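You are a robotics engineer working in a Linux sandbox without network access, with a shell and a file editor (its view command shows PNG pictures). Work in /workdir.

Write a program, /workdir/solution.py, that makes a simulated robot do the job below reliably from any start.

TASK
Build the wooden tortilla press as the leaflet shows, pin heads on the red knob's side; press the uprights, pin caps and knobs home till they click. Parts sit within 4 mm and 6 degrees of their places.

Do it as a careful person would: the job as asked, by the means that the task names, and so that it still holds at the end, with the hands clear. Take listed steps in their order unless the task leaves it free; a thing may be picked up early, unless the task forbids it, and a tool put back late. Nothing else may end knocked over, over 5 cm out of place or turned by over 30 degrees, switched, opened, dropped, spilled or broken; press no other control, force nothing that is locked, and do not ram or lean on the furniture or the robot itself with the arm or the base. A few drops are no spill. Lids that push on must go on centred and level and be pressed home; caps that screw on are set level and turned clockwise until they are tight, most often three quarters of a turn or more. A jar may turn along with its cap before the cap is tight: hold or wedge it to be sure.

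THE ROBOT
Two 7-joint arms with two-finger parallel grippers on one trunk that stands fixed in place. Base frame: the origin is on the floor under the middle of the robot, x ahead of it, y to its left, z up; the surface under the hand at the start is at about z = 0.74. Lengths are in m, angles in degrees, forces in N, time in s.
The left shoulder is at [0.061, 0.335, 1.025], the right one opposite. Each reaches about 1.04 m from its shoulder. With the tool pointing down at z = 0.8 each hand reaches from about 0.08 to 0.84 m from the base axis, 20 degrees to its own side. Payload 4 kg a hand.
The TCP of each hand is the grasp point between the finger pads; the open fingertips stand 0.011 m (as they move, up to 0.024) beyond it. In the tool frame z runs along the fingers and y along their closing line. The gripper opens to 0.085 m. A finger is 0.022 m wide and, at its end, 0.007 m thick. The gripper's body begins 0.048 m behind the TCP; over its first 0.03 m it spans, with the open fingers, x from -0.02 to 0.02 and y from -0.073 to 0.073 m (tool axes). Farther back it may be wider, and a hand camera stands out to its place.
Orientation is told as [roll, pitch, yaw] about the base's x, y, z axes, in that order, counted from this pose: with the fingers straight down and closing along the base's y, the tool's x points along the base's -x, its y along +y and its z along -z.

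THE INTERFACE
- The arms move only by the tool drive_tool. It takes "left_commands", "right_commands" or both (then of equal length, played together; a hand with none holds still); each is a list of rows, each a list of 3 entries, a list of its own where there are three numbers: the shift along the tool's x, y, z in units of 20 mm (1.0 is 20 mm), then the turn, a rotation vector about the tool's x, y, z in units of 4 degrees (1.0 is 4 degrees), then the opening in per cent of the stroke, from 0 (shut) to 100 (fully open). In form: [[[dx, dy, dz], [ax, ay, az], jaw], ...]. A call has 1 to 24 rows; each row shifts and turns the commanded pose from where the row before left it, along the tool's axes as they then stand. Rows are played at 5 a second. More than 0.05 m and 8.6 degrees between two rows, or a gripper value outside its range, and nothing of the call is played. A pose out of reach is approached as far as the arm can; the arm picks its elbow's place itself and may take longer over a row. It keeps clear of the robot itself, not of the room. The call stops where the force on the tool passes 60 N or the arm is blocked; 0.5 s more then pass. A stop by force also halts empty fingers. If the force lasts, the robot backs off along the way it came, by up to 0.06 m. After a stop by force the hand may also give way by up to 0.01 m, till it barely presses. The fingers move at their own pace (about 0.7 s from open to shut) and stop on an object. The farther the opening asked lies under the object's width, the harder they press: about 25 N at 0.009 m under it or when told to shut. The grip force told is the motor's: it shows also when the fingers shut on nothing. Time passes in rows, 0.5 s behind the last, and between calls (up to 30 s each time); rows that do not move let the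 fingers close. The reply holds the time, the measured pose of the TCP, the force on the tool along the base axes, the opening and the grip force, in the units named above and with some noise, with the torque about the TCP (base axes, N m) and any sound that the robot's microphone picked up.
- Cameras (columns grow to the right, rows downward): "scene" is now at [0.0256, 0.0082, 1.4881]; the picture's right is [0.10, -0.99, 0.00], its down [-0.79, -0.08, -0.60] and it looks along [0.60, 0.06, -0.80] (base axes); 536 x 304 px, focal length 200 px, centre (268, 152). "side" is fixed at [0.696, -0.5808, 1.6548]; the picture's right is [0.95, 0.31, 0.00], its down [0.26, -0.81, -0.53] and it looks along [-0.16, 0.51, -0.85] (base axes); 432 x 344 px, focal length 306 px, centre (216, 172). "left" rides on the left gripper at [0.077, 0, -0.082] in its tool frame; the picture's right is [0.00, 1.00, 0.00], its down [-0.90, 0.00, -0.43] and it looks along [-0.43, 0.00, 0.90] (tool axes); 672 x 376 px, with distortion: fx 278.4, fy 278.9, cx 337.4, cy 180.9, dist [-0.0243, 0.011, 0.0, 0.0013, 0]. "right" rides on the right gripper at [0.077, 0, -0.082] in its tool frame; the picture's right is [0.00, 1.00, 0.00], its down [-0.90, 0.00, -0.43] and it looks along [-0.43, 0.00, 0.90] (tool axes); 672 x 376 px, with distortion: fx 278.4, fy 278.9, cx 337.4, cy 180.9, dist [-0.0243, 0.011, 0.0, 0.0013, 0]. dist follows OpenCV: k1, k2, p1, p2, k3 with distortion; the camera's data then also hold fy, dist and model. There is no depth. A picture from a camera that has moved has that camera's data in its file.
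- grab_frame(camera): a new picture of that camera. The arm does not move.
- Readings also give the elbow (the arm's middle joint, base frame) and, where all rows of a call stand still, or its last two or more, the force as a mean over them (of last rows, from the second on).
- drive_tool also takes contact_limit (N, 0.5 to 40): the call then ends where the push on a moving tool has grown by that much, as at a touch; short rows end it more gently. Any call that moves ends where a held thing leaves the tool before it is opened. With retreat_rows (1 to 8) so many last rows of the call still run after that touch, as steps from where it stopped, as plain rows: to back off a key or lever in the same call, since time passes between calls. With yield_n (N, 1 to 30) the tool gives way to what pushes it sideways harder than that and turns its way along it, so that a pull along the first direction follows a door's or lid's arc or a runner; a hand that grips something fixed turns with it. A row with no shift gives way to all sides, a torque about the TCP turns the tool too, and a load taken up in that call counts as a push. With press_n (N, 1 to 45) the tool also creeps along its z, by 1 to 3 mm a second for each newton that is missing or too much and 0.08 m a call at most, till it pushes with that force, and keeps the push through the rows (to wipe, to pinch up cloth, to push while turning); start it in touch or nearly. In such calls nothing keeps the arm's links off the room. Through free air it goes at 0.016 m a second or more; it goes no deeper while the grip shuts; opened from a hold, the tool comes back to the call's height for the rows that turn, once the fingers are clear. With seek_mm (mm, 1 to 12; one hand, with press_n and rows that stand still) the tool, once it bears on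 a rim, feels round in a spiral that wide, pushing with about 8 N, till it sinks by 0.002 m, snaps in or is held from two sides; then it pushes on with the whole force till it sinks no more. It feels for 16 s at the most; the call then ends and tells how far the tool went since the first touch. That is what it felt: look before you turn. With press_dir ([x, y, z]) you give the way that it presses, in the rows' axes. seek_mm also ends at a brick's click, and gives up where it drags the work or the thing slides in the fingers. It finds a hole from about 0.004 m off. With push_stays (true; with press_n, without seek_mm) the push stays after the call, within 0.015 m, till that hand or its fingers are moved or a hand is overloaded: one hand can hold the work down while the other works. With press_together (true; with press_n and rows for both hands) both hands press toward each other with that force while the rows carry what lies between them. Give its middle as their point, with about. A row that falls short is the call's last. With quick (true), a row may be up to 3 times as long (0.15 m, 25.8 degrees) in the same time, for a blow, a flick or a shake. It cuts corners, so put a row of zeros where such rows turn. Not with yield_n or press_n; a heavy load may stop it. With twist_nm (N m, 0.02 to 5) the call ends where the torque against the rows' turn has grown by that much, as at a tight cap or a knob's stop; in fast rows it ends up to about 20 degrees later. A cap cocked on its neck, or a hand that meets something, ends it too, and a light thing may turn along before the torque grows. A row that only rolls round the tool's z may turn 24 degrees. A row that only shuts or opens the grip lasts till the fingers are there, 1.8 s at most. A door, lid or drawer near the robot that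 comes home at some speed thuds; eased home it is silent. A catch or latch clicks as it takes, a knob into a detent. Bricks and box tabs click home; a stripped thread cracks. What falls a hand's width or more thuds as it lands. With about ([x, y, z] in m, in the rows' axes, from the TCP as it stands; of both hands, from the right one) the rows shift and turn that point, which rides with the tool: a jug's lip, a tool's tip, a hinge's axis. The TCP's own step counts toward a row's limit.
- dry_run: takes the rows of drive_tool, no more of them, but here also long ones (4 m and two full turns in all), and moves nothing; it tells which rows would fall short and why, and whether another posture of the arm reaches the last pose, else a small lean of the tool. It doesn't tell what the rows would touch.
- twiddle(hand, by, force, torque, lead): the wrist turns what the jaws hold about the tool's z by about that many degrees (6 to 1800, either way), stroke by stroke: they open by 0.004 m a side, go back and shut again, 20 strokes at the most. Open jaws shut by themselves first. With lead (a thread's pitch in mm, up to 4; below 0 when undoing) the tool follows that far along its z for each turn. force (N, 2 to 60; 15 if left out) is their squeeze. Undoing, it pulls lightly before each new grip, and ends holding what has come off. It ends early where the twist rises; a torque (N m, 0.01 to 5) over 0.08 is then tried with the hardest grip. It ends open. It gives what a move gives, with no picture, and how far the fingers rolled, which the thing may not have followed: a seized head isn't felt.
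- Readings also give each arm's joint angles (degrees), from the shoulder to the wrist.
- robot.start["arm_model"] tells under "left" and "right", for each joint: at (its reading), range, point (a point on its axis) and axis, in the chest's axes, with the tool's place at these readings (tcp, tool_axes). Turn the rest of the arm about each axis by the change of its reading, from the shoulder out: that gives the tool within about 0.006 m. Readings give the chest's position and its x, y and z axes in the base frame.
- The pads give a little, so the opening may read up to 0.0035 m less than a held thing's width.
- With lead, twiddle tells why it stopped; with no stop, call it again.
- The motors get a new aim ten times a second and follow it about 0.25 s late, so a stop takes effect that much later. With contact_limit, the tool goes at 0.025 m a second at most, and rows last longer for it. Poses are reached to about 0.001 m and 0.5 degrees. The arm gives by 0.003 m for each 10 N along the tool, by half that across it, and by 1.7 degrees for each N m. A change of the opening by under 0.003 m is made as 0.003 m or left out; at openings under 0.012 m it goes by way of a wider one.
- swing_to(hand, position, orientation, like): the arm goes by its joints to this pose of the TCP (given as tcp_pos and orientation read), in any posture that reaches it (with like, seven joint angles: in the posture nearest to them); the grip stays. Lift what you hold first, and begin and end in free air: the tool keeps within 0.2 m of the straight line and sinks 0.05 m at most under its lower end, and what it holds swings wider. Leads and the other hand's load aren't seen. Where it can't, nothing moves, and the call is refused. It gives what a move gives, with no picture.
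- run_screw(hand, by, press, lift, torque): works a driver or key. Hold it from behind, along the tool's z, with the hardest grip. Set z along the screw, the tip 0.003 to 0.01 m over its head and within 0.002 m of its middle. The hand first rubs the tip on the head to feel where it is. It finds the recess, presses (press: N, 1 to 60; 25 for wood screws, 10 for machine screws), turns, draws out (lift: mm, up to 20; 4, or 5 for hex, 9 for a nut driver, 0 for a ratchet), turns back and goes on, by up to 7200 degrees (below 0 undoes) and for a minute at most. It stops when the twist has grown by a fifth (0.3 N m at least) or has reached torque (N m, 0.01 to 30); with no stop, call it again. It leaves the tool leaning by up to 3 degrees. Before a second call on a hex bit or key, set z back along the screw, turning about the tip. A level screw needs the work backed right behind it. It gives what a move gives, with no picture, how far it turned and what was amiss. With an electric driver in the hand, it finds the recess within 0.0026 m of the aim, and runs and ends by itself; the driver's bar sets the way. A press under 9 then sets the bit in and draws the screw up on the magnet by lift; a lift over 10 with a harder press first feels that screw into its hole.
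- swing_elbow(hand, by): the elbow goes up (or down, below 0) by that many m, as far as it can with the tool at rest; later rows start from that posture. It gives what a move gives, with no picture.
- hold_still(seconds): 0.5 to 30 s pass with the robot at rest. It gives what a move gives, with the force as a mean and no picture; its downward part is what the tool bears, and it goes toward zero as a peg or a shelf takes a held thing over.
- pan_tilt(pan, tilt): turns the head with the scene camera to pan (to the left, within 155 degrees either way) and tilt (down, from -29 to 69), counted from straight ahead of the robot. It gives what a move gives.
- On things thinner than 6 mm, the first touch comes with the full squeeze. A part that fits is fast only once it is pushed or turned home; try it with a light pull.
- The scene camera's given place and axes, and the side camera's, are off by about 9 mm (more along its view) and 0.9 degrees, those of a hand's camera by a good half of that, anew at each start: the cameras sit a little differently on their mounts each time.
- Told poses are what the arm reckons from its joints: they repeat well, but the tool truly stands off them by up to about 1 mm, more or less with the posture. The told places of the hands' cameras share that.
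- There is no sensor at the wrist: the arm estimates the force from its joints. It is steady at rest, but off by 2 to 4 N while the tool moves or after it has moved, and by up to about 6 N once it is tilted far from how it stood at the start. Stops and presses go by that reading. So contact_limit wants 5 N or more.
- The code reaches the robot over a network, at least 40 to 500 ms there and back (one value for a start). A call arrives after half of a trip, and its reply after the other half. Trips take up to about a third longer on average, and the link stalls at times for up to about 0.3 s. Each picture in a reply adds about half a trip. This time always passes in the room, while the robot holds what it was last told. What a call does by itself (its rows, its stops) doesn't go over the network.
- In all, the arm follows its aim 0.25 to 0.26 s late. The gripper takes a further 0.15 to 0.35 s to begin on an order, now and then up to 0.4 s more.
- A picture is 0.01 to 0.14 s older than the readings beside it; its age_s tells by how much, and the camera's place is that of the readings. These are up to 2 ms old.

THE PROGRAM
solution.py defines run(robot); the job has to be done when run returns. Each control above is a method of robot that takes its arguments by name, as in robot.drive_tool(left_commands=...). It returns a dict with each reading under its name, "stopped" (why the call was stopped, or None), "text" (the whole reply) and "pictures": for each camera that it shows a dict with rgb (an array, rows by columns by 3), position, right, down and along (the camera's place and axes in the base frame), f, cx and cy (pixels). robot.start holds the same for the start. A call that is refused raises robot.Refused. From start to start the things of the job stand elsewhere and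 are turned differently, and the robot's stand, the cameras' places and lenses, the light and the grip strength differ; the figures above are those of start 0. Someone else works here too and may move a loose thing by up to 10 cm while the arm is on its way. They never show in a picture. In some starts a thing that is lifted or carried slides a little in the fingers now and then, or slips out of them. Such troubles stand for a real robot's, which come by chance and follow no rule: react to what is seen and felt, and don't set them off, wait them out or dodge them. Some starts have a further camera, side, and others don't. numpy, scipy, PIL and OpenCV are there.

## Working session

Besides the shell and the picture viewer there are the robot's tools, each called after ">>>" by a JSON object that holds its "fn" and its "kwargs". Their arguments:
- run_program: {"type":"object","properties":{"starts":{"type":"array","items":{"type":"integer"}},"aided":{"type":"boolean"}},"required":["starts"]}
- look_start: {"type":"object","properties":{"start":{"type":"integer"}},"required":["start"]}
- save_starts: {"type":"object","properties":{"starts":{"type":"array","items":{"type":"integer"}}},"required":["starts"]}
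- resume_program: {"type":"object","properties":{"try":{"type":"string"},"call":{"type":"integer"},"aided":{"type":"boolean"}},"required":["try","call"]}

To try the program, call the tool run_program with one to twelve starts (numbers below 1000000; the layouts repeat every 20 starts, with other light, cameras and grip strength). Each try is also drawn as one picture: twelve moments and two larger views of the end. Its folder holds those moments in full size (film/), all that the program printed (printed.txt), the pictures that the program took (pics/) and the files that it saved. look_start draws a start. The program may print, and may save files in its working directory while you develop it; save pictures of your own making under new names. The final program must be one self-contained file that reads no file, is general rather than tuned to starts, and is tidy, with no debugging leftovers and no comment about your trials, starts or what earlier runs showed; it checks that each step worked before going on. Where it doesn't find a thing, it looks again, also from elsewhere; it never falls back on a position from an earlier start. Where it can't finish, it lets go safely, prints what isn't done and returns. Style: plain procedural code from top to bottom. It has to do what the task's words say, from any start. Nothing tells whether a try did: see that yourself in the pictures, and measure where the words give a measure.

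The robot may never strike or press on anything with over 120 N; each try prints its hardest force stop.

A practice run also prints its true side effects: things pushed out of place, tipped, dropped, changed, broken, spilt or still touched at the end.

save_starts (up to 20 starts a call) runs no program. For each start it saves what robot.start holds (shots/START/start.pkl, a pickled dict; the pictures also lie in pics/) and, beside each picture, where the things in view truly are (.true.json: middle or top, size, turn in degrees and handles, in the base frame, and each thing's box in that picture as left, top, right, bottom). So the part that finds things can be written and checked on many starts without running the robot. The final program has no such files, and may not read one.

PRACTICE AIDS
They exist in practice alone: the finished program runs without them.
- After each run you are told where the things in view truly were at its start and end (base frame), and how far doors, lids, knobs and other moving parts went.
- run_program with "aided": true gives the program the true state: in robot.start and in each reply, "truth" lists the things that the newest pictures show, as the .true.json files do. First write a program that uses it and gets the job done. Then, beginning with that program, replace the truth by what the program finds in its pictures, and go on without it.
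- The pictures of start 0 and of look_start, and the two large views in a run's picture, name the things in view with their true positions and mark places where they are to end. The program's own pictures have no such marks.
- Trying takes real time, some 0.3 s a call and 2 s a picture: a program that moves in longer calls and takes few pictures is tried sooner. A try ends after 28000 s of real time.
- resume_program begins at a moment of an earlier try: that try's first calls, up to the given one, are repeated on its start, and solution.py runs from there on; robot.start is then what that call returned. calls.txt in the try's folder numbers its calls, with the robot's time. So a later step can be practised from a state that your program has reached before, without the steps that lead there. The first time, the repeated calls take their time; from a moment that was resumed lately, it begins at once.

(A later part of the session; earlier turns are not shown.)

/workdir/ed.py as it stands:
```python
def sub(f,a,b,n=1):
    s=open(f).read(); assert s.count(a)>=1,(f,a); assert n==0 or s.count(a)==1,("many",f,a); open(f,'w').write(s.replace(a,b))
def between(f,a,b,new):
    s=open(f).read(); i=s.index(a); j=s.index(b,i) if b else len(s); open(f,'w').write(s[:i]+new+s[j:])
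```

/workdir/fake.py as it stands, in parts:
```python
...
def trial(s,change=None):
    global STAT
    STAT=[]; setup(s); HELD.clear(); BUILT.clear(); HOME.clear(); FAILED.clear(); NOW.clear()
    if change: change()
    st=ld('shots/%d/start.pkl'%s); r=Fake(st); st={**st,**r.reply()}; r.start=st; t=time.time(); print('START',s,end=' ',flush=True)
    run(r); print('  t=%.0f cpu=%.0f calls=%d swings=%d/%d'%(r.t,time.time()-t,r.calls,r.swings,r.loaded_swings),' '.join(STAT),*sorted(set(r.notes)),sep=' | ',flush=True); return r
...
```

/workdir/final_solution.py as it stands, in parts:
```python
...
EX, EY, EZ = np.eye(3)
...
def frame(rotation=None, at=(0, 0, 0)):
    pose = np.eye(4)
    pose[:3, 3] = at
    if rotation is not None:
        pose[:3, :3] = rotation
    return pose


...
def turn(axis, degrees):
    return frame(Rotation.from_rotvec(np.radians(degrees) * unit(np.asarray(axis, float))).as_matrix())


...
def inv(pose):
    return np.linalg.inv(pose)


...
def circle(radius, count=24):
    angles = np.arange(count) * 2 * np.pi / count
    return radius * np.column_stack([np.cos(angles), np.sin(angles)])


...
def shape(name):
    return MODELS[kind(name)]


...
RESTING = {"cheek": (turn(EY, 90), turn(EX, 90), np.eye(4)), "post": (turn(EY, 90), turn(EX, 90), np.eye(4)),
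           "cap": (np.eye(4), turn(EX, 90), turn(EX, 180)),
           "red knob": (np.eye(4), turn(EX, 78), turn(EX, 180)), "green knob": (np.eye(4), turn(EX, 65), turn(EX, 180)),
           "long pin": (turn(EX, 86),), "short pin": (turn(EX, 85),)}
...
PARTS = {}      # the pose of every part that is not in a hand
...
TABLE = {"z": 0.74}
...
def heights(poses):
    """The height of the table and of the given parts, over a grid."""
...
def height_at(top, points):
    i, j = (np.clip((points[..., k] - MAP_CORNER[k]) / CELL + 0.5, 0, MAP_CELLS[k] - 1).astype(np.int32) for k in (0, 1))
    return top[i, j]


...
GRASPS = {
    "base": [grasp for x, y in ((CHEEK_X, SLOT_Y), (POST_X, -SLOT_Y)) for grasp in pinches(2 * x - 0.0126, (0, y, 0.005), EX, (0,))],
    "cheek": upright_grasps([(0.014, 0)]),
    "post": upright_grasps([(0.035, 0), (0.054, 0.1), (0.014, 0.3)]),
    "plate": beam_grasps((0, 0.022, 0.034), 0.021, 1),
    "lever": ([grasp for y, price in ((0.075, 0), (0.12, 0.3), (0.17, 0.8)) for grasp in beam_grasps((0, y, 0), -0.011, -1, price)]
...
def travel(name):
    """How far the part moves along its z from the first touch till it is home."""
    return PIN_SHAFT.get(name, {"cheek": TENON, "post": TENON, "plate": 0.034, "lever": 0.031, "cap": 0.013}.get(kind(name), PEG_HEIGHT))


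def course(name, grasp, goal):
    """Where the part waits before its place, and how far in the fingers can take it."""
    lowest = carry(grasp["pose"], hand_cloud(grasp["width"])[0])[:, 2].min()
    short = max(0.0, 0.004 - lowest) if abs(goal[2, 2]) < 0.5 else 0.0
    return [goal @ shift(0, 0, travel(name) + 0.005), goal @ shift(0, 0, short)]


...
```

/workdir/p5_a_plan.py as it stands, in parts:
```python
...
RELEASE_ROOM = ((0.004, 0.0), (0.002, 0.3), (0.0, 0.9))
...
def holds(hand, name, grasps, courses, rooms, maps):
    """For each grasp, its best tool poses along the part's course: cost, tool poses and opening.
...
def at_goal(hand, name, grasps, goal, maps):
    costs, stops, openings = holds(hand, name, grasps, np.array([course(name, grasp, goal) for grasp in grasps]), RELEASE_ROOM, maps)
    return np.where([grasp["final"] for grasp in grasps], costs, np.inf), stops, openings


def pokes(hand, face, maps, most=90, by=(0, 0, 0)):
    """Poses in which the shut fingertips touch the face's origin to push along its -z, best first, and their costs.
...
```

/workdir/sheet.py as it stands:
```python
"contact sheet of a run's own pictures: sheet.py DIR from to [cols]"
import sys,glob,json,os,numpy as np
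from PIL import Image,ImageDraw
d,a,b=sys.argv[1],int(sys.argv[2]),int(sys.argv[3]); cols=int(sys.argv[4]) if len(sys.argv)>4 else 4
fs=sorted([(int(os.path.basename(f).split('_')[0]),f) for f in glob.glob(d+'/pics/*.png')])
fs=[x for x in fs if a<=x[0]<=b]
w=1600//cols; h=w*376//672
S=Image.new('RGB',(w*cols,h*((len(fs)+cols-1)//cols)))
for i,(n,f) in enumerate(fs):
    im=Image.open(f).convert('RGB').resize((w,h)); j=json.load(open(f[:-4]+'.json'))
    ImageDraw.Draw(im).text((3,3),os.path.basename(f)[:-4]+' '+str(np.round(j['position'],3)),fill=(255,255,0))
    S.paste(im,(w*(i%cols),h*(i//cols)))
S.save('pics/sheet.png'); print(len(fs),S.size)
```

```bash
cd /workdir; ls runs/042_start122/pics | grep png | tr '\n' ' ' | fold -w 200 | head -40; echo; awk '$2>1380 && $2<1800 && $4!="dry_run"' runs/042_start122/calls.txt | awk '{printf "%s:%d:%s ", $1,$2,substr($4,1,2)}' | fold -w 200; cat runs/042_start122/pics/$(ls runs/042_start122/pics | grep json | sed -n 100p)
```

```text
000_left.png 000_right.png 000_scene.png 000_side.png 009_left.png 014_left.png 018_left.png 028_right.png 032_right.png 037_right.png 045_right.png 050_right.png 054_right.png 059_right.png 069_left.
png 075_left.png 079_left.png 084_left.png 090_left.png 1004_left.png 1011_right.png 1022_right.png 1026_right.png 1033_right.png 1039_right.png 1042_right.png 1045_right.png 1051_right.png 1056_right
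.png 1067_right.png 1074_left.png 107_left.png 1085_left.png 1091_left.png 1096_right.png 1104_left.png 1109_left.png 1113_left.png 1129_left.png 1138_left.png 1142_left.png 1148_left.png 1156_right.p
ng 1160_right.png 1164_right.png 1172_left.png 1176_left.png 1180_left.png 1184_left.png 1189_left.png 118_right.png 1194_left.png 1198_left.png 1202_left.png 1210_left.png 1221_left.png 1225_left.png
 1232_right.png 1240_left.png 1247_left.png 1253_left.png 1270_left.png 1279_left.png 1283_left.png 1287_left.png 128_right.png 1294_right.png 1298_right.png 1302_right.png 1311_left.png 1315_left.png
 1319_left.png 1323_left.png 1329_left.png 1333_left.png 1337_left.png 1342_left.png 1346_left.png 134_right.png 1350_left.png 1354_left.png 1360_left.png 1364_left.png 1368_left.png 1377_right.png 13
81_right.png 1385_right.png 1390_right.png 1395_right.png 1399_right.png 1403_right.png 1413_left.png 1417_left.png 1421_left.png 1426_left.png 1433_right.png 1444_right.png 1453_left.png 1457_left.pn
g 1461_left.png 1469_right.png 146_right.png 1473_right.png 1477_right.png 1482_right.png 1488_right.png 1492_right.png 1496_right.png 1506_left.png 1510_left.png 1514_left.png 1518_left.png 1526_righ
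t.png 152_right.png 1531_right.png 1535_right.png 1539_right.png 1548_left.png 1552_left.png 1556_left.png 1560_left.png 1567_right.png 1577_right.png 157_right.png 1586_left.png 1590_left.png 1594_le
ft.png 1601_right.png 1605_right.png 1610_right.png 1615_right.png 1619_right.png 1623_right.png 1627_right.png 1636_left.png 1640_left.png 1645_left.png 1654_right.png 1658_right.png 1662_right.png 1
666_right.png 166_right.png 1674_left.png 1679_left.png 1683_left.png 1687_left.png 1694_right.png 1705_right.png 178_right.png 182_right.png 188_left.png 197_right.png 202_left.png 211_right.png 218_
right.png 223_right.png 232_right.png 237_right.png 247_right.png 252_right.png 261_right.png 265_right.png 270_right.png 276_right.png 287_right.png 291_right.png 300_right.png 306_right.png 313_righ
t.png 320_left.png 331_left.png 335_left.png 342_left.png 349_left.png 354_left.png 361_right.png 373_right.png 377_right.png 385_right.png 390_right.png 393_right.png 396_right.png 399_right.png 405_
right.png 410_right.png 422_right.png 432_left.png 441_left.png 450_left.png 454_left.png 458_left.png 465_right.png 469_right.png 473_right.png 479_right.png 483_right.png 487_right.png 491_right.png
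 499_left.png 504_left.png 508_left.png 512_left.png 517_left.png 522_left.png 526_left.png 531_left.png 538_right.png 549_right.png 558_left.png 564_left.png 569_left.png 574_right.png 582_left.png 5
91_left.png 597_left.png 607_left.png 614_right.png 626_right.png 630_right.png 638_right.png 645_right.png 650_left.png 674_right.png 680_right.png 686_right.png 694_right.png 699_right.png 710_right
.png 714_right.png 722_left.png 730_right.png 735_right.png 746_right.png 752_right.png 759_right.png 766_right.png 772_left.png 784_right.png 790_right.png 795_right.png 804_right.png 809_right.png 8
20_right.png 825_right.png 830_right.png 835_right.png 846_right.png 850_right.png 858_right.png 864_right.png 870_right.png 878_left.png 887_left.png 892_left.png 901_left.png 906_left.png 915_left.p
ng 921_left.png 926_left.png 932_left.png 939_right.png 943_right.png 947_right.png 954_left.png 963_left.png 969_left.png 981_left.png 985_left.png 993_left.png 999_left.png 
887:1380:dr 888:1380:gr 890:1387:dr 892:1392:dr 893:1393:dr 894:1394:dr 895:1394:gr 896:1396:dr 897:1398:dr 898:1399:dr 899:1401:dr 900:1403:dr 901:1405:dr 902:1407:dr 903:1408:dr 904:1408:gr 906:1414
:dr 907:1417:dr 908:1419:dr 909:1420:dr 910:1420:gr 911:1422:dr 912:1423:dr 913:1424:dr 914:1426:dr 915:1428:dr 916:1429:dr 917:1430:dr 918:1432:dr 919:1433:dr 920:1434:dr 921:1434:gr 923:1438:dr 924:
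1439:dr 925:1439:gr 926:1441:dr 927:1442:dr 928:1443:dr 929:1445:dr 930:1446:dr 931:1447:dr 932:1448:dr 933:1448:gr 934:1450:dr 935:1451:dr 936:1452:dr 937:1455:dr 938:1456:dr 939:1456:gr 940:1458:dr 
941:1459:dr 942:1461:dr 943:1462:dr 944:1462:gr 946:1469:dr 948:1474:dr 949:1476:dr 950:1477:dr 951:1477:gr 952:1479:dr 953:1480:dr 954:1481:dr 955:1483:dr 956:1485:dr 957:1486:dr 958:1487:dr 959:1489
:dr 960:1491:dr 961:1491:dr 962:1492:gr 964:1496:dr 965:1497:dr 966:1498:gr 967:1499:dr 968:1500:dr 969:1502:dr 970:1503:dr 971:1504:dr 972:1504:gr 973:1506:dr 974:1507:dr 975:1508:dr 976:1510:dr 977:
1511:dr 978:1511:gr 979:1514:dr 980:1514:dr 981:1515:gr 982:1516:dr 983:1517:dr 984:1518:gr 985:1519:dr 986:1521:dr 987:1522:dr 988:1524:dr 989:1525:dr 990:1525:gr 992:1528:dr 993:1529:dr 994:1530:dr 
995:1530:gr 996:1533:dr 997:1534:dr 998:1535:dr 999:1536:dr 1000:1537:dr 1001:1539:dr 1002:1540:dr 1003:1541:dr 1004:1544:dr 1005:1544:dr 1006:1545:gr 1008:1550:dr 1010:1556:dr 1011:1558:dr 1012:1559:
dr 1013:1559:gr 1014:1560:dr 1015:1562:dr 1016:1563:dr 1017:1565:dr 1018:1566:dr 1019:1568:dr 1020:1569:dr 1021:1571:dr 1022:1572:dr 1023:1573:dr 1024:1573:gr 1026:1579:dr 1027:1581:dr 1028:1582:dr 10
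29:1582:gr 1031:1589:dr 1032:1590:dr 1033:1591:dr 1034:1591:gr 1035:1594:dr 1036:1595:dr 1037:1596:dr 1038:1597:dr 1039:1598:dr 1040:1600:dr 1041:1600:dr 1042:1601:gr 1043:1602:dr 1044:1604:dr 1045:16
05:dr 1046:1606:dr 1047:1606:gr 1048:1608:dr 1049:1609:dr 1050:1610:dr 1051:1610:gr 1052:1612:dr 1053:1615:dr 1054:1617:dr 1055:1619:dr 1056:1621:dr 1057:1622:dr 1058:1624:dr 1059:1629:dr 1060:1630:dr
 1061:1632:dr 1062:1633:dr 1063:1634:dr 1064:1635:dr 1065:1638:dr 1066:1639:dr 1067:1639:gr 1068:1641:dr 1069:1642:dr 1071:1647:dr 1072:1648:dr 1074:1652:dr 1075:1653:dr 1076:1653:gr 1078:1656:dr 1079
:1657:dr 1080:1657:gr 1081:1660:dr 1082:1661:sw 1084:1664:dr 1085:1665:dr 1086:1665:gr 1088:1669:dr 1089:1671:dr 1091:1675:dr 1092:1676:dr 1093:1677:gr 1095:1679:dr 1096:1680:dr 1097:1680:gr 1099:1683
:dr 1100:1684:dr 1101:1684:gr 1103:1692:dr 1104:1693:dr 1106:1699:dr 1107:1702:dr 1108:1703:dr 1109:1703:gr 1111:1707:dr 1112:1707:dr 1113:1708:gr 1115:1711:dr 1116:1712:dr 1117:1712:gr 1119:1716:dr 1
120:1717:dr 1121:1717:gr 1122:1720:dr 1124:1726:dr 1125:1726:dr 1126:1727:gr 1128:1733:dr 1129:1734:dr 1130:1734:dr 1131:1735:gr 1133:1738:dr 1134:1739:dr 1135:1740:gr 1137:1744:dr 1138:1745:dr 1139:1
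746:gr 1140:1751:dr 1141:1756:sw 1143:1759:dr 1144:1761:dr 1145:1762:dr 1146:1762:gr 1147:1764:dr 1148:1765:dr 1149:1767:dr 1150:1769:dr 1151:1770:dr 1152:1772:dr 1153:1773:dr 1154:1775:dr 1155:1776:d
r 1156:1777:dr 1157:1777:gr 1159:1782:dr 1160:1783:dr 1161:1783:gr 1162:1793:dr 1163:1799:sw {"position": [0.4214, 0.2593, 1.142], "right": [-0.0028, -0.9999, 0.0112], "down": [-1.0, 0.0028, -0.0059], "along": [0.0059, -0.0112, -0.9999], "f": 278.4, "cx": 337.4, "cy": 180.9, "fy": 278.9, "dist": [-0.0243, 0.011, 0.0, 0.0013, 0], "model": "radial", "age_s": 0.024}
```

```bash
cd /workdir; python3 sheet.py runs/042_start122 1011 1160 5
```

```text
23 (1600, 895)
```

View /workdir/pics/sheet.png

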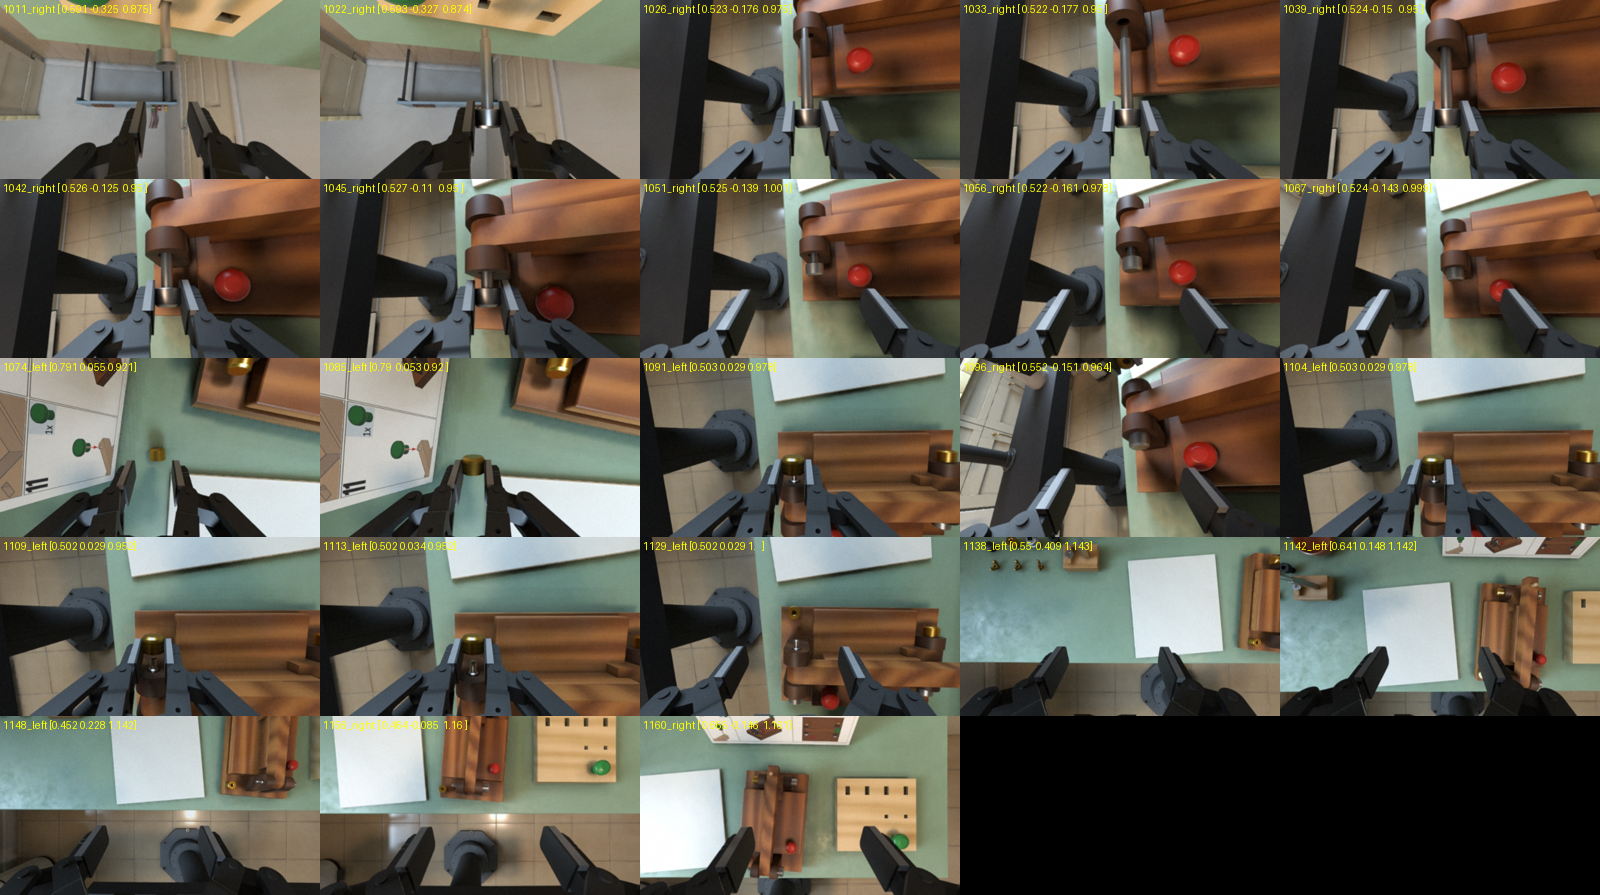

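```bash
cd /workdir; python3 - <<'E'
from PIL import Image
d='runs/042_start122/pics/'
L=[('1074_left',(250,130,420,260)),('1085_left',(250,170,420,300)),('1091_left',(250,170,420,300)),('1109_left',(250,170,420,300)),('1113_left',(250,170,420,300)),('1129_left',(250,130,420,260))]
S=Image.new('RGB',(1530,780))
for i,(n,b) in enumerate(L): S.paste(Image.open(d+n+'.png').convert('RGB').crop(b).resize((510,390),Image.BICUBIC),(510*(i%3),390*(i//3)))
S.save('pics/a.png')
E
python3 sheet.py runs/042_start122 1164 1302 5; sed -n 1100,1135p runs/042_start122/calls.txt | tr '\n' ';'
```

```text
23 (1600, 895)
1100 1684.7 s drive_tool;1101 1684.9 s grab_frame;1102 1689.5 s dry_run;1103 1692.6 s drive_tool;1104 1693.9 s drive_tool;1105 1694.2 s dry_run;1106 1699.7 s drive_tool;1107 1702.6 s drive_tool;1108 1703.5 s drive_tool;1109 1703.7 s grab_frame;1110 1704.1 s dry_run;1111 1707.0 s drive_tool;1112 1707.9 s drive_tool;1113 1708.1 s grab_frame;1114 1708.6 s dry_run;1115 1711.3 s drive_tool;1116 1712.2 s drive_tool;1117 1712.3 s grab_frame;1118 1712.9 s dry_run;1119 1716.8 s drive_tool;1120 1717.7 s drive_tool;1121 1717.9 s grab_frame;1122 1720.6 s drive_tool;1123 1721.0 s dry_run;1124 1726.0 s drive_tool;1125 1726.9 s drive_tool;1126 1727.1 s grab_frame;1127 1727.6 s dry_run;1128 1733.1 s drive_tool;1129 1734.0 s drive_tool;1130 1734.8 s drive_tool;1131 1735.0 s grab_frame;1132 1735.5 s dry_run;1133 1738.9 s drive_tool;1134 1739.8 s drive_tool;1135 1740.0 s grab_frame;
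```

View /workdir/pics/a.png

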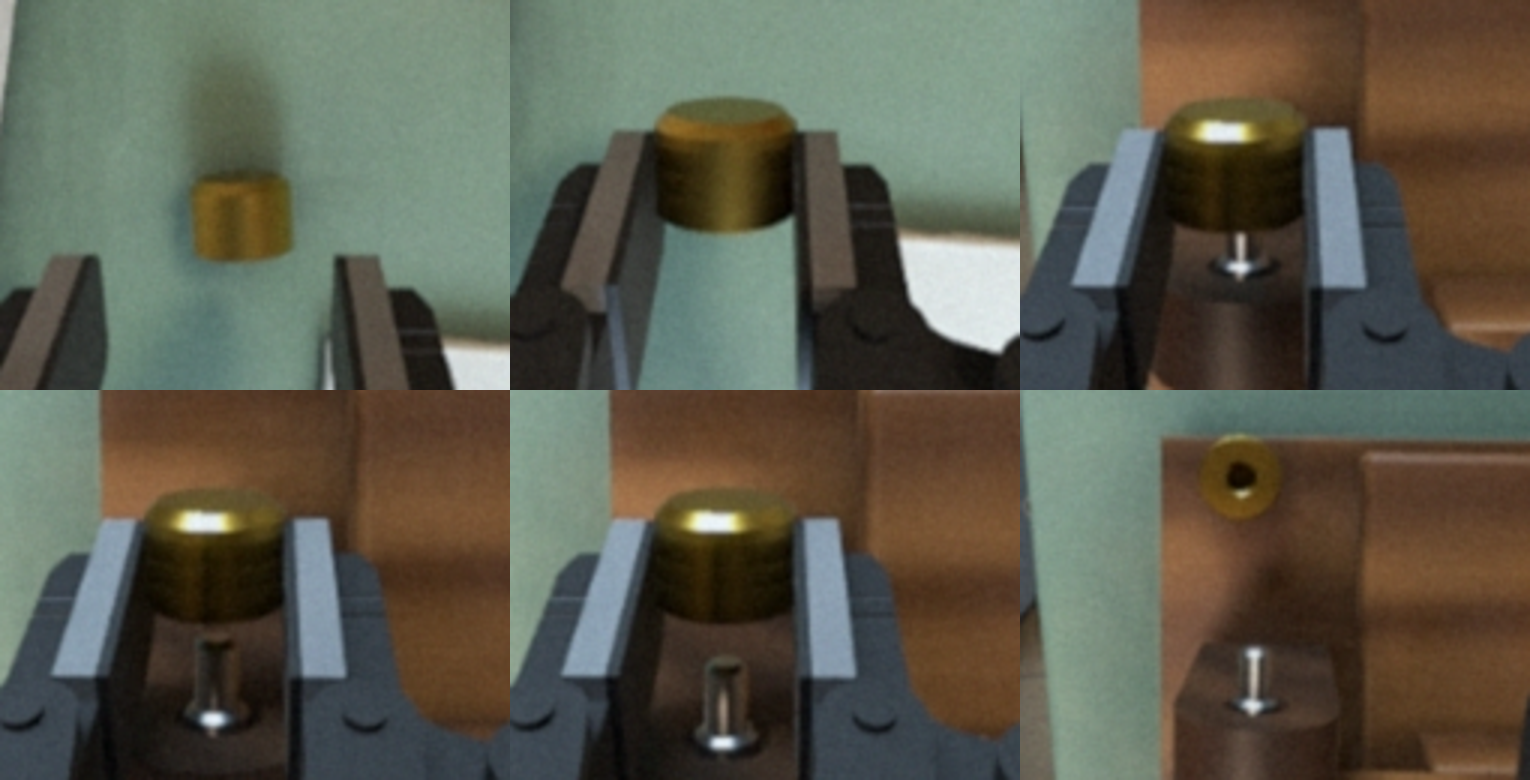

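View /workdir/pics/sheet.png

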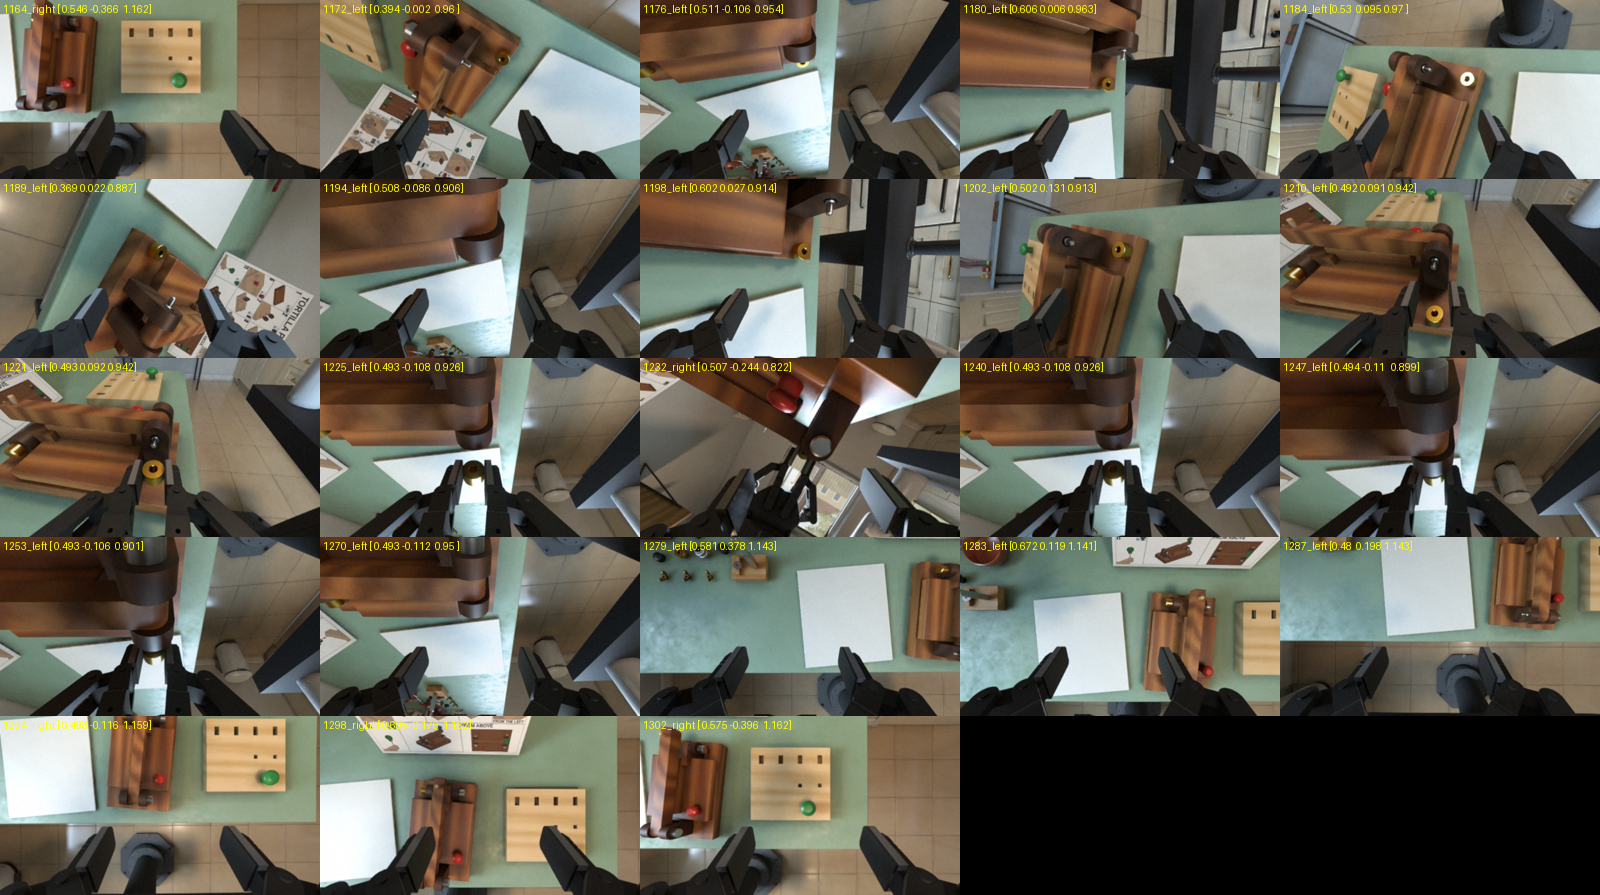

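```bash
cd /workdir; cat > t1.py <<'E'
exec(open("dev.py").read())
G=turn(EY,90)
for k in ('cap','long pin','short pin'):
    print(k,'travel',travel(k))
    for g in GRASPS[k][::2]:
        print('  lean',np.degrees(np.arccos(-g['pose'][2,2])).round(),'final',g['final'],'price',round(g['price'],2),'short',round(1000*(inv(G)@course(k,g,G)[1])[2,3],1), g['pose'][:3,3].round(4))
print(RESTING['cap'])
E
python3 t1.py | head -90; cat fake.py | head -120
```

```text
cap travel 0.013
  lean 0.0 final True price 0.11 short 1.2 [0.     0.     0.0269]
  lean 0.0 final True price 0.17 short 1.2 [0.0018 0.     0.0269]
  lean 15.0 final True price 0.19 short 1.2 [0.0039 0.     0.0289]
  lean 15.0 final True price 0.3 short 1.2 [0.0077 0.     0.0289]
  lean 30.0 final True price 0.24 short 1.2 [0.0076 0.     0.0292]
  lean 30.0 final True price 0.39 short 1.2 [0.0124 0.     0.0292]
  lean 38.0 final True price 0.26 short 1.2 [0.0093 0.     0.0286]
  lean 38.0 final True price 0.41 short 1.2 [0.0143 0.     0.0286]
  lean 45.0 final True price 0.27 short 1.2 [0.0107 0.     0.0276]
  lean 45.0 final True price 0.42 short 1.2 [0.0156 0.     0.0276]
  lean 52.0 final True price 0.27 short 1.2 [0.0119 0.     0.0263]
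  lean 52.0 final True price 0.41 short 1.2 [0.0166 0.     0.0263]
  lean 60.0 final True price 0.26 short 1.2 [0.0131 0.     0.0244]
  lean 60.0 final True price 0.39 short 1.2 [0.0172 0.     0.0244]
  lean 75.0 final True price 0.23 short 1.2 [0.0146 0.     0.0197]
  lean 75.0 final True price 0.3 short 1.2 [0.0169 0.     0.0197]
  lean 90.0 final True price 0.17 short 1.2 [0.0151 0.     0.0138]
  lean 110.0 final True price 0.31 short 23.3 [ 0.0172  0.     -0.0044]
  lean 135.0 final True price 0.39 short 31.9 [ 0.0156  0.     -0.0106]
  lean 30.0 final True price 1.19 short 1.2 [0.0159 0.     0.0292]
  lean 38.0 final True price 1.22 short 1.2 [0.0178 0.     0.0286]
  lean 45.0 final True price 1.22 short 1.2 [0.0191 0.     0.0276]
  lean 52.0 final True price 1.22 short 1.2 [0.0201 0.     0.0263]
  lean 60.0 final True price 1.19 short 1.2 [0.0207 0.     0.0244]
  lean 75.0 final True price 1.11 short 1.2 [0.0204 0.     0.0197]
  lean 90.0 final True price 0.97 short 1.2 [0.0184 0.     0.0138]
  lean 90.0 final False price 0.5 short 18.0 [0.     0.0173 0.008 ]
long pin travel 0.099
  lean 0.0 final True price 0.0 short 7.0 [0.     0.     0.0211]
  lean 0.0 final True price 0.05 short 7.0 [0.0018 0.     0.0211]
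  lean 15.0 final True price 0.0 short 9.5 [0.0039 0.     0.0206]
  lean 15.0 final True price 0.11 short 9.5 [0.0077 0.     0.0206]
  lean 30.0 final True price 0.0 short 11.3 [0.0076 0.     0.0191]
  lean 30.0 final True price 0.14 short 11.3 [0.0124 0.     0.0191]
  lean 38.0 final True price 0.0 short 11.9 [0.0093 0.     0.0179]
  lean 38.0 final True price 0.15 short 11.9 [0.0143 0.     0.0179]
  lean 45.0 final True price 0.0 short 12.1 [0.0107 0.     0.0167]
  lean 45.0 final True price 0.15 short 12.1 [0.0156 0.     0.0167]
  lean 52.0 final True price 0.0 short 12.2 [0.0119 0.     0.0153]
  lean 52.0 final True price 0.14 short 12.2 [0.0166 0.     0.0153]
  lean 60.0 final True price 0.0 short 12.0 [0.0131 0.     0.0136]
  lean 60.0 final True price 0.12 short 12.0 [0.0172 0.     0.0136]
  lean 75.0 final True price 0.0 short 11.0 [0.0146 0.     0.0099]
  lean 75.0 final True price 0.07 short 11.0 [0.0169 0.     0.0099]
  lean 90.0 final True price 0.0 short 9.0 [0.0151 0.     0.006 ]
  lean 105.0 final True price 0.27 short 22.8 [ 0.0169  0.     -0.0047]
  lean 90.0 final False price 0.7 short 40.0 [ 0.      0.0212 -0.025 ]
  lean 90.0 final False price 0.7 short 69.5 [ 0.      0.0212 -0.0544]
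  lean 90.0 final False price 0.7 short 98.0 [ 0.      0.0212 -0.083 ]
short pin travel 0.075
  lean 0.0 final True price 0.0 short 7.0 [0.     0.     0.0211]
  lean 0.0 final True price 0.05 short 7.0 [0.0018 0.     0.0211]
  lean 15.0 final True price 0.0 short 9.5 [0.0039 0.     0.0206]
  lean 15.0 final True price 0.11 short 9.5 [0.0077 0.     0.0206]
  lean 30.0 final True price 0.0 short 11.3 [0.0076 0.     0.0191]
  lean 30.0 final True price 0.14 short 11.3 [0.0124 0.     0.0191]
  lean 38.0 final True price 0.0 short 11.9 [0.0093 0.     0.0179]
  lean 38.0 final True price 0.15 short 11.9 [0.0143 0.     0.0179]
  lean 45.0 final True price 0.0 short 12.1 [0.0107 0.     0.0167]
  lean 45.0 final True price 0.15 short 12.1 [0.0156 0.     0.0167]
  lean 52.0 final True price 0.0 short 12.2 [0.0119 0.     0.0153]
  lean 52.0 final True price 0.14 short 12.2 [0.0166 0.     0.0153]
  lean 60.0 final True price 0.0 short 12.0 [0.0131 0.     0.0136]
  lean 60.0 final True price 0.12 short 12.0 [0.0172 0.     0.0136]
  lean 75.0 final True price 0.0 short 11.0 [0.0146 0.     0.0099]
  lean 75.0 final True price 0.07 short 11.0 [0.0169 0.     0.0099]
  lean 90.0 final True price 0.0 short 9.0 [0.0151 0.     0.006 ]
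  lean 105.0 final True price 0.27 short 22.8 [ 0.0169  0.     -0.0047]
  lean 90.0 final False price 0.7 short 40.0 [ 0.      0.0212 -0.025 ]
  lean 90.0 final False price 0.7 short 56.2 [ 0.      0.0212 -0.0412]
  lean 90.0 final False price 0.7 short 74.0 [ 0.      0.0212 -0.059 ]
(array([[1., 0., 0., 0.],
       [0., 1., 0., 0.],
       [0., 0., 1., 0.],
       [0., 0., 0., 1.]]), array([[ 1.,  0.,  0.,  0.],
       [ 0.,  0., -1.,  0.],
       [ 0.,  1.,  0.,  0.],
       [ 0.,  0.,  0.,  1.]]), array([[ 1.,  0.,  0.,  0.],
       [ 0., -1., -0.,  0.],
       [ 0.,  0., -1.,  0.],
       [ 0.,  0.,  0.,  1.]]))
"""offline kinematic stand-in: tests the planning only"""
import sys,time,traceback
exec(open('dev.py').read())
VERB='-v' in sys.argv
class Refused(Exception): pass
class Fake:
    Refused=Refused
    def __init__(s,start):
        s.start=start; s.q={h:np.radians(start[h+'_joint angles']) for h in HANDS}; s.jaw={h:100. for h in HANDS}; s.t=0; s.calls=0; s.swings=0; s.loaded_swings=0; s.notes=[]; s.low=9
        s.pose={h:s.fk(h) for h in HANDS}
    def fk(s,h):
        R,p,_,_=forward(h,s.q[h][None]); return frame(R[0],p[0])
    def reply(s):
        r={'stopped':None,'text':'','clock':s.t,'pictures':{}}
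        for h in HANDS:
            P=s.pose[h]; r[h+'_tcp_pos']=list(P[:3,3]); r[h+'_orientation']=list(Rotation.from_matrix(P[:3,:3]@TOOL_DOWN).as_euler('xyz',degrees=True))
            r[h+'_joint angles']=list(np.degrees(s.q[h])); r[h+'_elbow']=list(forward(h,s.q[h][None])[3][0,3]); r[h+'_force']=[0,0,0]; r[h+'_gripper_force']=0
            r[h+'_finger_gap']=max(s.jaw[h]/100*STROKE, NOW.get(h+' grasp',{'width':0})['width'] if h in HELD or s.__dict__.get('grab')==h else 0)
        return r
    def drive_tool(s,left_commands=None,right_commands=None,**o):
        s.calls+=1
        for h,rows in (('left',left_commands),('right',right_commands)):
            if not rows: continue
            assert len(rows)<=24
            path=[]; P=s.pose[h]
            for d,a,j in rows:
                if np.linalg.norm(d)*.02>.05 or np.linalg.norm(a)*4>8.6: raise Refused('row too long')
                P=P@frame(Rotation.from_rotvec(np.radians(np.array(a)*4.)).as_matrix(),np.array(d)*.02); path.append(P); s.jaw[h]=j
            tr=follow(h,s.q[h][None],np.array(path)[None])[0]
            lo,hi=ARM[h]['range'].T; ok=((tr>lo)&(tr<hi)).all(1)
            if not ok.all():
                s.notes.append('short %s in %s'%(h,[f.name for f in traceback.extract_stack()][-6:-3]))
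                k=np.argmin(ok)
                if k: s.q[h]=tr[k-1]; s.pose[h]=path[k-1]
            else: s.q[h]=tr[-1]; s.pose[h]=P
            if any(np.linalg.norm(r[0])>0 for r in rows):
                st=[f.name for f in traceback.extract_stack()]
                if not any(n in st for n in ('feel','drag','shift_both','draw_base_near','leave_end')) and st[-5:-3]!=['release','slide']:
                    top=heights({n:p for n,p in world().items() if n!=load(h)}); g=s.reply()[h+'_finger_gap']
                    hr=headroom(top,np.array(path),np.vstack(hand_cloud(g))).min()
                    if hr<0: s.notes.append('hit %.0f %s in %s'%(hr*1000,h,st[-7:-3]))
        s.t+=len(left_commands or right_commands)*.2+.8
        r=s.reply()
        if o.get('press_n',0)>30 or (left_commands and right_commands): r['text']='heard: snap'
        return r
    def swing_elbow(s,hand,by):
        a,c=postures(hand,s.pose[hand][None]); a=a[0]; z=forward(hand,a)[3][:,3,2]; z0=forward(hand,s.q[hand][None])[3][0,3,2]
        ok=np.isfinite(c[0])&(a[:,5]*s.q[hand][5]>0)&(np.abs(a-s.q[hand]).max(1)<1.6)&(z<z0+by)&(z>z0); s.notes.append('elbow')
        if ok.any(): s.q[hand]=follow(hand,a[ok][z[ok].argmax()][None],s.pose[hand][None,None])[0,0]
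        return s.reply()
    def dry_run(s,**k): s.calls+=1; return {}
    def swing_to(s,hand,position,orientation,like):
        if int(abs(np.sum(like)-np.degrees(s.q[hand]).sum()))%4==0: s.notes.append('refused'); raise Refused('no way')
        s.q[hand]=np.radians(like); s.pose[hand]=s.fk(hand); s.t+=6; s.calls+=1; s.swings+=1; s.loaded_swings+=hand in HELD; return s.reply()
def dbg(*a):
    if VERB and a[0] not in('felt','shut','sits','pressed home','pushed','squeeze','eased','start') or a[0] in('TROUBLE','drag'): print('   ',*[np.round(x,3) if isinstance(x,(np.ndarray,float)) else x for x in a])
    if a[0]=='take': STAT.append('%s%s:%.1f%s'%(a[2][0],a[1].split()[0][:2] if 'knob' in a[1] or 'pin' in a[1] else a[1][:2],a[4],'L' if a[-1] else ''))
    if a[0]=='drag': STAT.append('DRAG')
def checkpoint(*a,**k): pass
def rel(*a): return ''
def F(h): return ''
def truth_of(n): return ''
def lean_of(p): return round(float(np.degrees(np.arccos(np.clip(-p[2,2],-1,1)))))
def dev_start(r,steps): return 'start'
def snap(hand): return {'id':0}
def confirm(*a,**k): return True
def confirm_hinged(*a): pass
def refit(name,views,poses,starts,free=None): return 0.8,starts[0]
def check_grip(*a): return True
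def holds_on(h): return True
_lo=look_over
def look_over(hand,name,job):
    _lo(hand,name,job)
    if kind(name)=='cap': note(name,seated(name,job))
def take_stock(o): survey(o)
def get_bearings(o):
    survey(o)
    for hand in HANDS[::-1]:
        park(OTHER[hand]); side=ARM[hand]['side']
        for x,y in ((0.8, 0), (0.1, -0.8 * side), (-0.3, 0.2 * side), (0.4, 0.6 * side)): look(hand, middle_of("base"), 0.25, unit(np.array([x, y, -1.0])))
MOST_TROUBLES=2
if '-a' in sys.argv:
    _lu=line_up
    def snap(hand): return {'id':0,'eye':(tool(hand)@MOUNT[hand])[:3,3]}
    def line_up(hand,job):
        _lu(hand,job)
        if kind(load(hand)) not in ('cap','plate','lever'):
            v=look_across(hand); t=carry(tool(hand)@HELD[hand][1],shape(load(hand))['at']).mean(0)
            STAT.append('<none>' if v is None else '<%.2f>'%abs(unit(t-v['eye'])@unit(t-snap(hand)['eye'])))
def trial(s,change=None):
    global STAT
    STAT=[]; setup(s); HELD.clear(); BUILT.clear(); HOME.clear(); FAILED.clear(); NOW.clear()
    if change: change()
    st=ld('shots/%d/start.pkl'%s); r=Fake(st); st={**st,**r.reply()}; r.start=st; t=time.time(); print('START',s,end=' ',flush=True)
    run(r); print('  t=%.0f cpu=%.0f calls=%d swings=%d/%d'%(r.t,time.time()-t,r.calls,r.swings,r.loaded_swings),' '.join(STAT),*sorted(set(r.notes)),sep=' | ',flush=True); return r
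if __name__=='__main__':
    for s in [int(a) for a in sys.argv[1:] if a[0]!='-']: trial(s)
```

```bash
cd /workdir; cat > e.py <<'E'
from ed import *
f='p5_a_plan.py'
between(f,'def at_goal(','def pokes(','''def at_goal(hand, name, grasps, goal, maps):
    """Rates the grasps for placing the part. Only those serve in which it gets at least half of the way in."""
    courses = np.array([course(name, grasp, goal) for grasp in grasps])
    costs, stops, openings = holds(hand, name, grasps, courses, RELEASE_ROOM, maps)
    enters = (inv(goal) @ courses[:, 1])[:, 2, 3] < travel(name) / 2
    return np.where(enters & [grasp["final"] for grasp in grasps], costs, np.inf), stops, openings


''')
E
python3 e.py
cat > t2.py <<'E'
import sys
src=open('fake.py').read().replace("if __name__=='__main__':","if 0:")
exec(src)
def ch(s):
    def change():
        rng=np.random.default_rng(s); B=PARTS['base']
        def put(n,at,rest,yaw):
            part=shape(n); under=-((part["corners"]-part["middle"])@rest[2,:3]).min()
            PARTS[n]=frame(at=np.array(at)+under*EZ)@turn(EZ,yaw)@rest@frame(at=-part["middle"])
        for n in('cap 1','cap 2'):
            top=heights({k:p for k,p in PARTS.items() if k!=n})
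            while 1:
                xy=B[:2,3]+rng.uniform(-0.2,0.2,2)
                pts=xy+np.vstack([circle(0.02,8),[0,0]]); h=height_at(top,np.column_stack([pts,np.zeros(9)]))
                if np.ptp(h)<0.001 and h[0]<TABLE['z']+0.01 and cv2.pointPolygonTest(np.float32(TABLE["outline"][:, :2]),tuple(xy),True)>0.03: break
            k=(2,1)[n=='cap 2']; put(n,[*xy,h[0]],RESTING['cap'][k],rng.uniform(0,360))
    return change
for s in map(int,sys.argv[1:]): trial(s,ch(s))
E
(python3 t2.py 2 5 17 > o1.txt 2>&1 & python3 t2.py 0 14 19 > o2.txt 2>&1; wait); cat o1.txt o2.txt | cut -c1-260
```

```text
START 2     drag cheek 1 [0.024 0.006 0.   ]
    drag cheek 2 [-0.018  0.018  0.   ]
    drag post 2 [0.022 0.012 0.   ]
The press is built.
  t=750 cpu=64 calls=432 swings=4/0 | lba:0.2 DRAG rch:2.5L rch:0.8 DRAG rch:2.7L rch:0.8 lpl:0.7 rlo:1.9 rca:5.7L lca:3.7 rre:0.2 rpo:2.5L rpo:0.7 DRAG rpo:2.4L rpo:0.8 rle:0.5 rsh:1.2 rca:5.0L lca:2.5 rgr:0.3 | refused
START 5 The press is built.
  t=631 cpu=46 calls=358 swings=4/0 | rch:2.1L rch:0.5 rch:2.4L rch:0.6 lpl:0.5 rlo:1.5 lca:4.3 lre:0.2 lpo:0.4 rpo:2.8 lle:1.0 lsh:1.3 rca:4.4L lca:2.6 rgr:0.2 | refused
START 17     drag post 2 [0.   0.07 0.  ]
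The press is built.
  t=656 cpu=40 calls=375 swings=0/0 | lba:0.1 rch:2.7L lch:0.9 lch:1.0 lpl:0.5 llo:1.4 rca:4.7L rca:2.5 lre:0.2 lpo:0.6 DRAG rpo:2.1 lle:0.9 lsh:1.2 lca:5.5L rca:2.6 rgr:0.2
START 0     drag post 2 [0.022 0.012 0.   ]
The press is built.
  t=666 cpu=52 calls=370 swings=7/0 | lba:0.2 rch:1.0 lch:1.5 lpl:0.4 rlo:1.6 lca:3.3 rre:0.3 rpo:0.3 DRAG rpo:1.9L rpo:0.6 lle:0.9 rsh:1.4 lca:4.9L lca:2.6 lgr:0.3 | refused
START 14     drag cheek 1 [ 0.018 -0.018  0.   ]
    drag cheek 2 [ 0.022 -0.013  0.   ]
The press is built.
  t=657 cpu=43 calls=374 swings=5/1 | DRAG rch:1.1 DRAG rch:2.1L rch:0.8 lpl:0.5 rlo:1.5 lca:3.9 rre:0.2 rpo:0.3 rpo:2.9L lpo:1.4 lle:0.4 lsh:1.3 lca:4.6L lca:2.7 rgr:0.2
START 19     drag cheek 1 [-0.012  0.043  0.   ]
The press is built.
  t=696 cpu=30 calls=388 swings=6/0 | lba:0.2 rch:2.9L rch:0.6 DRAG rch:0.7 lpl:0.9 rlo:1.6 rca:3.3 lre:0.2 rpo:1.9 rpo:2.8L lpo:0.9 lle:0.4 lsh:1.2 lca:4.5L rca:2.5 rgr:0.4 | refused
```

View /workdir/runs/042_start118/film.png

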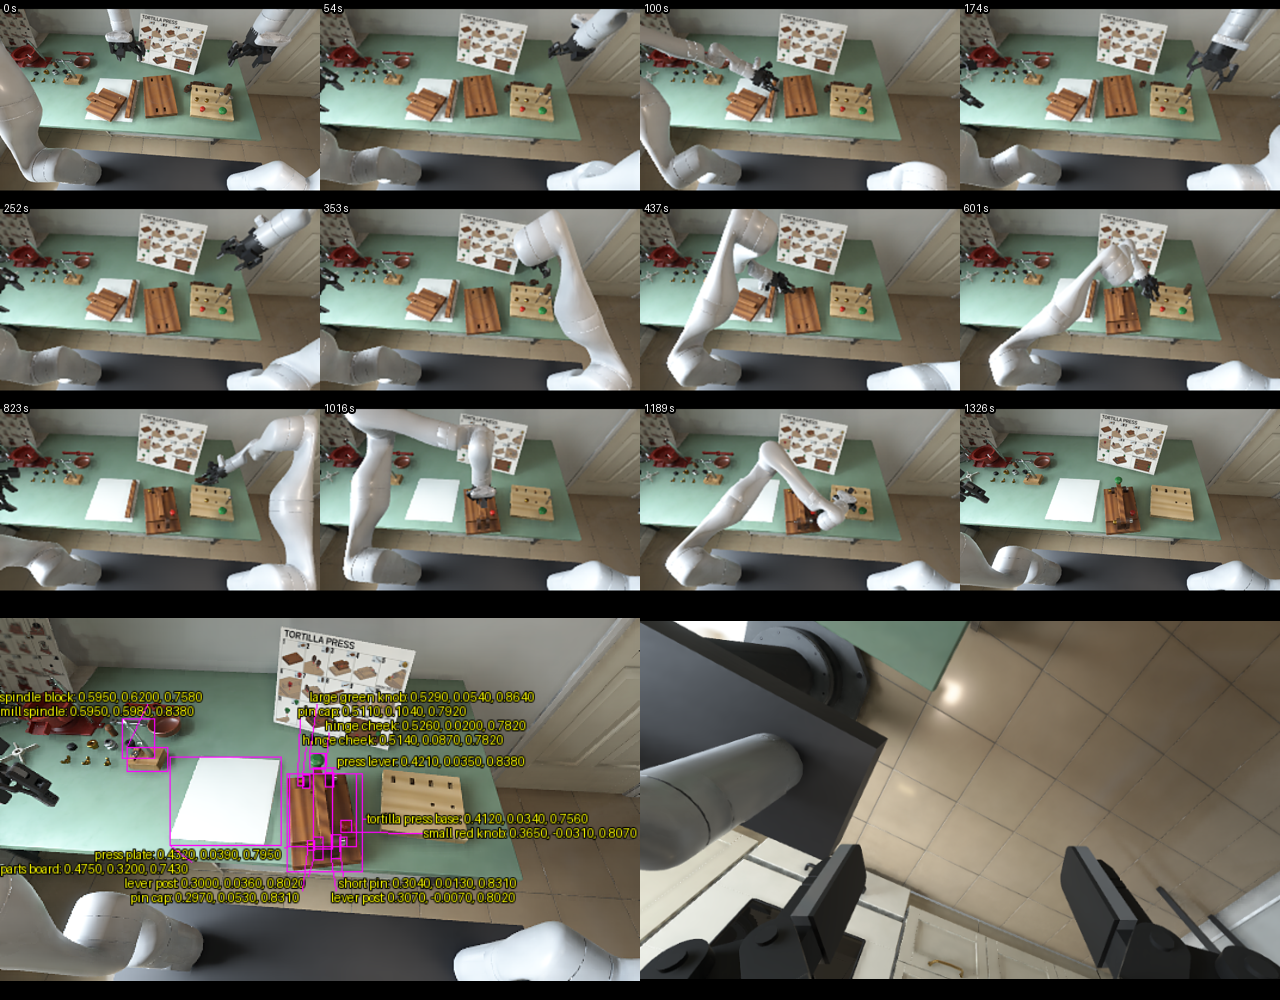

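```bash
cd /workdir; awk '$2>165 && $2<260' runs/042_start118/calls.txt | awk '{printf "%s:%d:%s ", $1,$2,substr($4,1,3)}' | fold -w 200; python3 sheet.py runs/042_start118 84 190 5
```

```text
88:174:swi 89:174:dry 90:177:dri 91:179:dri 92:180:dri 93:180:gra 94:182:dri 95:184:dri 96:185:dri 97:187:dri 98:188:dri 99:189:dri 100:189:gra 101:189:dry 102:193:dri 103:194:dri 104:194:dry 105:199:
dri 106:200:dri 107:200:dry 108:203:dri 109:204:dri 110:204:gra 111:204:dry 112:207:dri 113:208:dri 114:208:gra 115:208:dry 116:210:dri 117:211:dri 118:211:gra 119:211:dry 120:215:dri 121:217:dri 122:
217:dry 123:221:dri 124:222:dri 125:222:gra 126:222:dry 127:224:dri 128:225:dri 129:225:gra 130:225:dry 131:228:dri 132:229:dri 133:229:gra 134:235:dri 135:235:dry 136:241:dri 137:241:dri 138:241:gra 
139:245:dri 140:252:swi 141:252:dry 142:255:dri 143:256:dri 144:256:gra 145:257:dry 15 (1600, 537)
```

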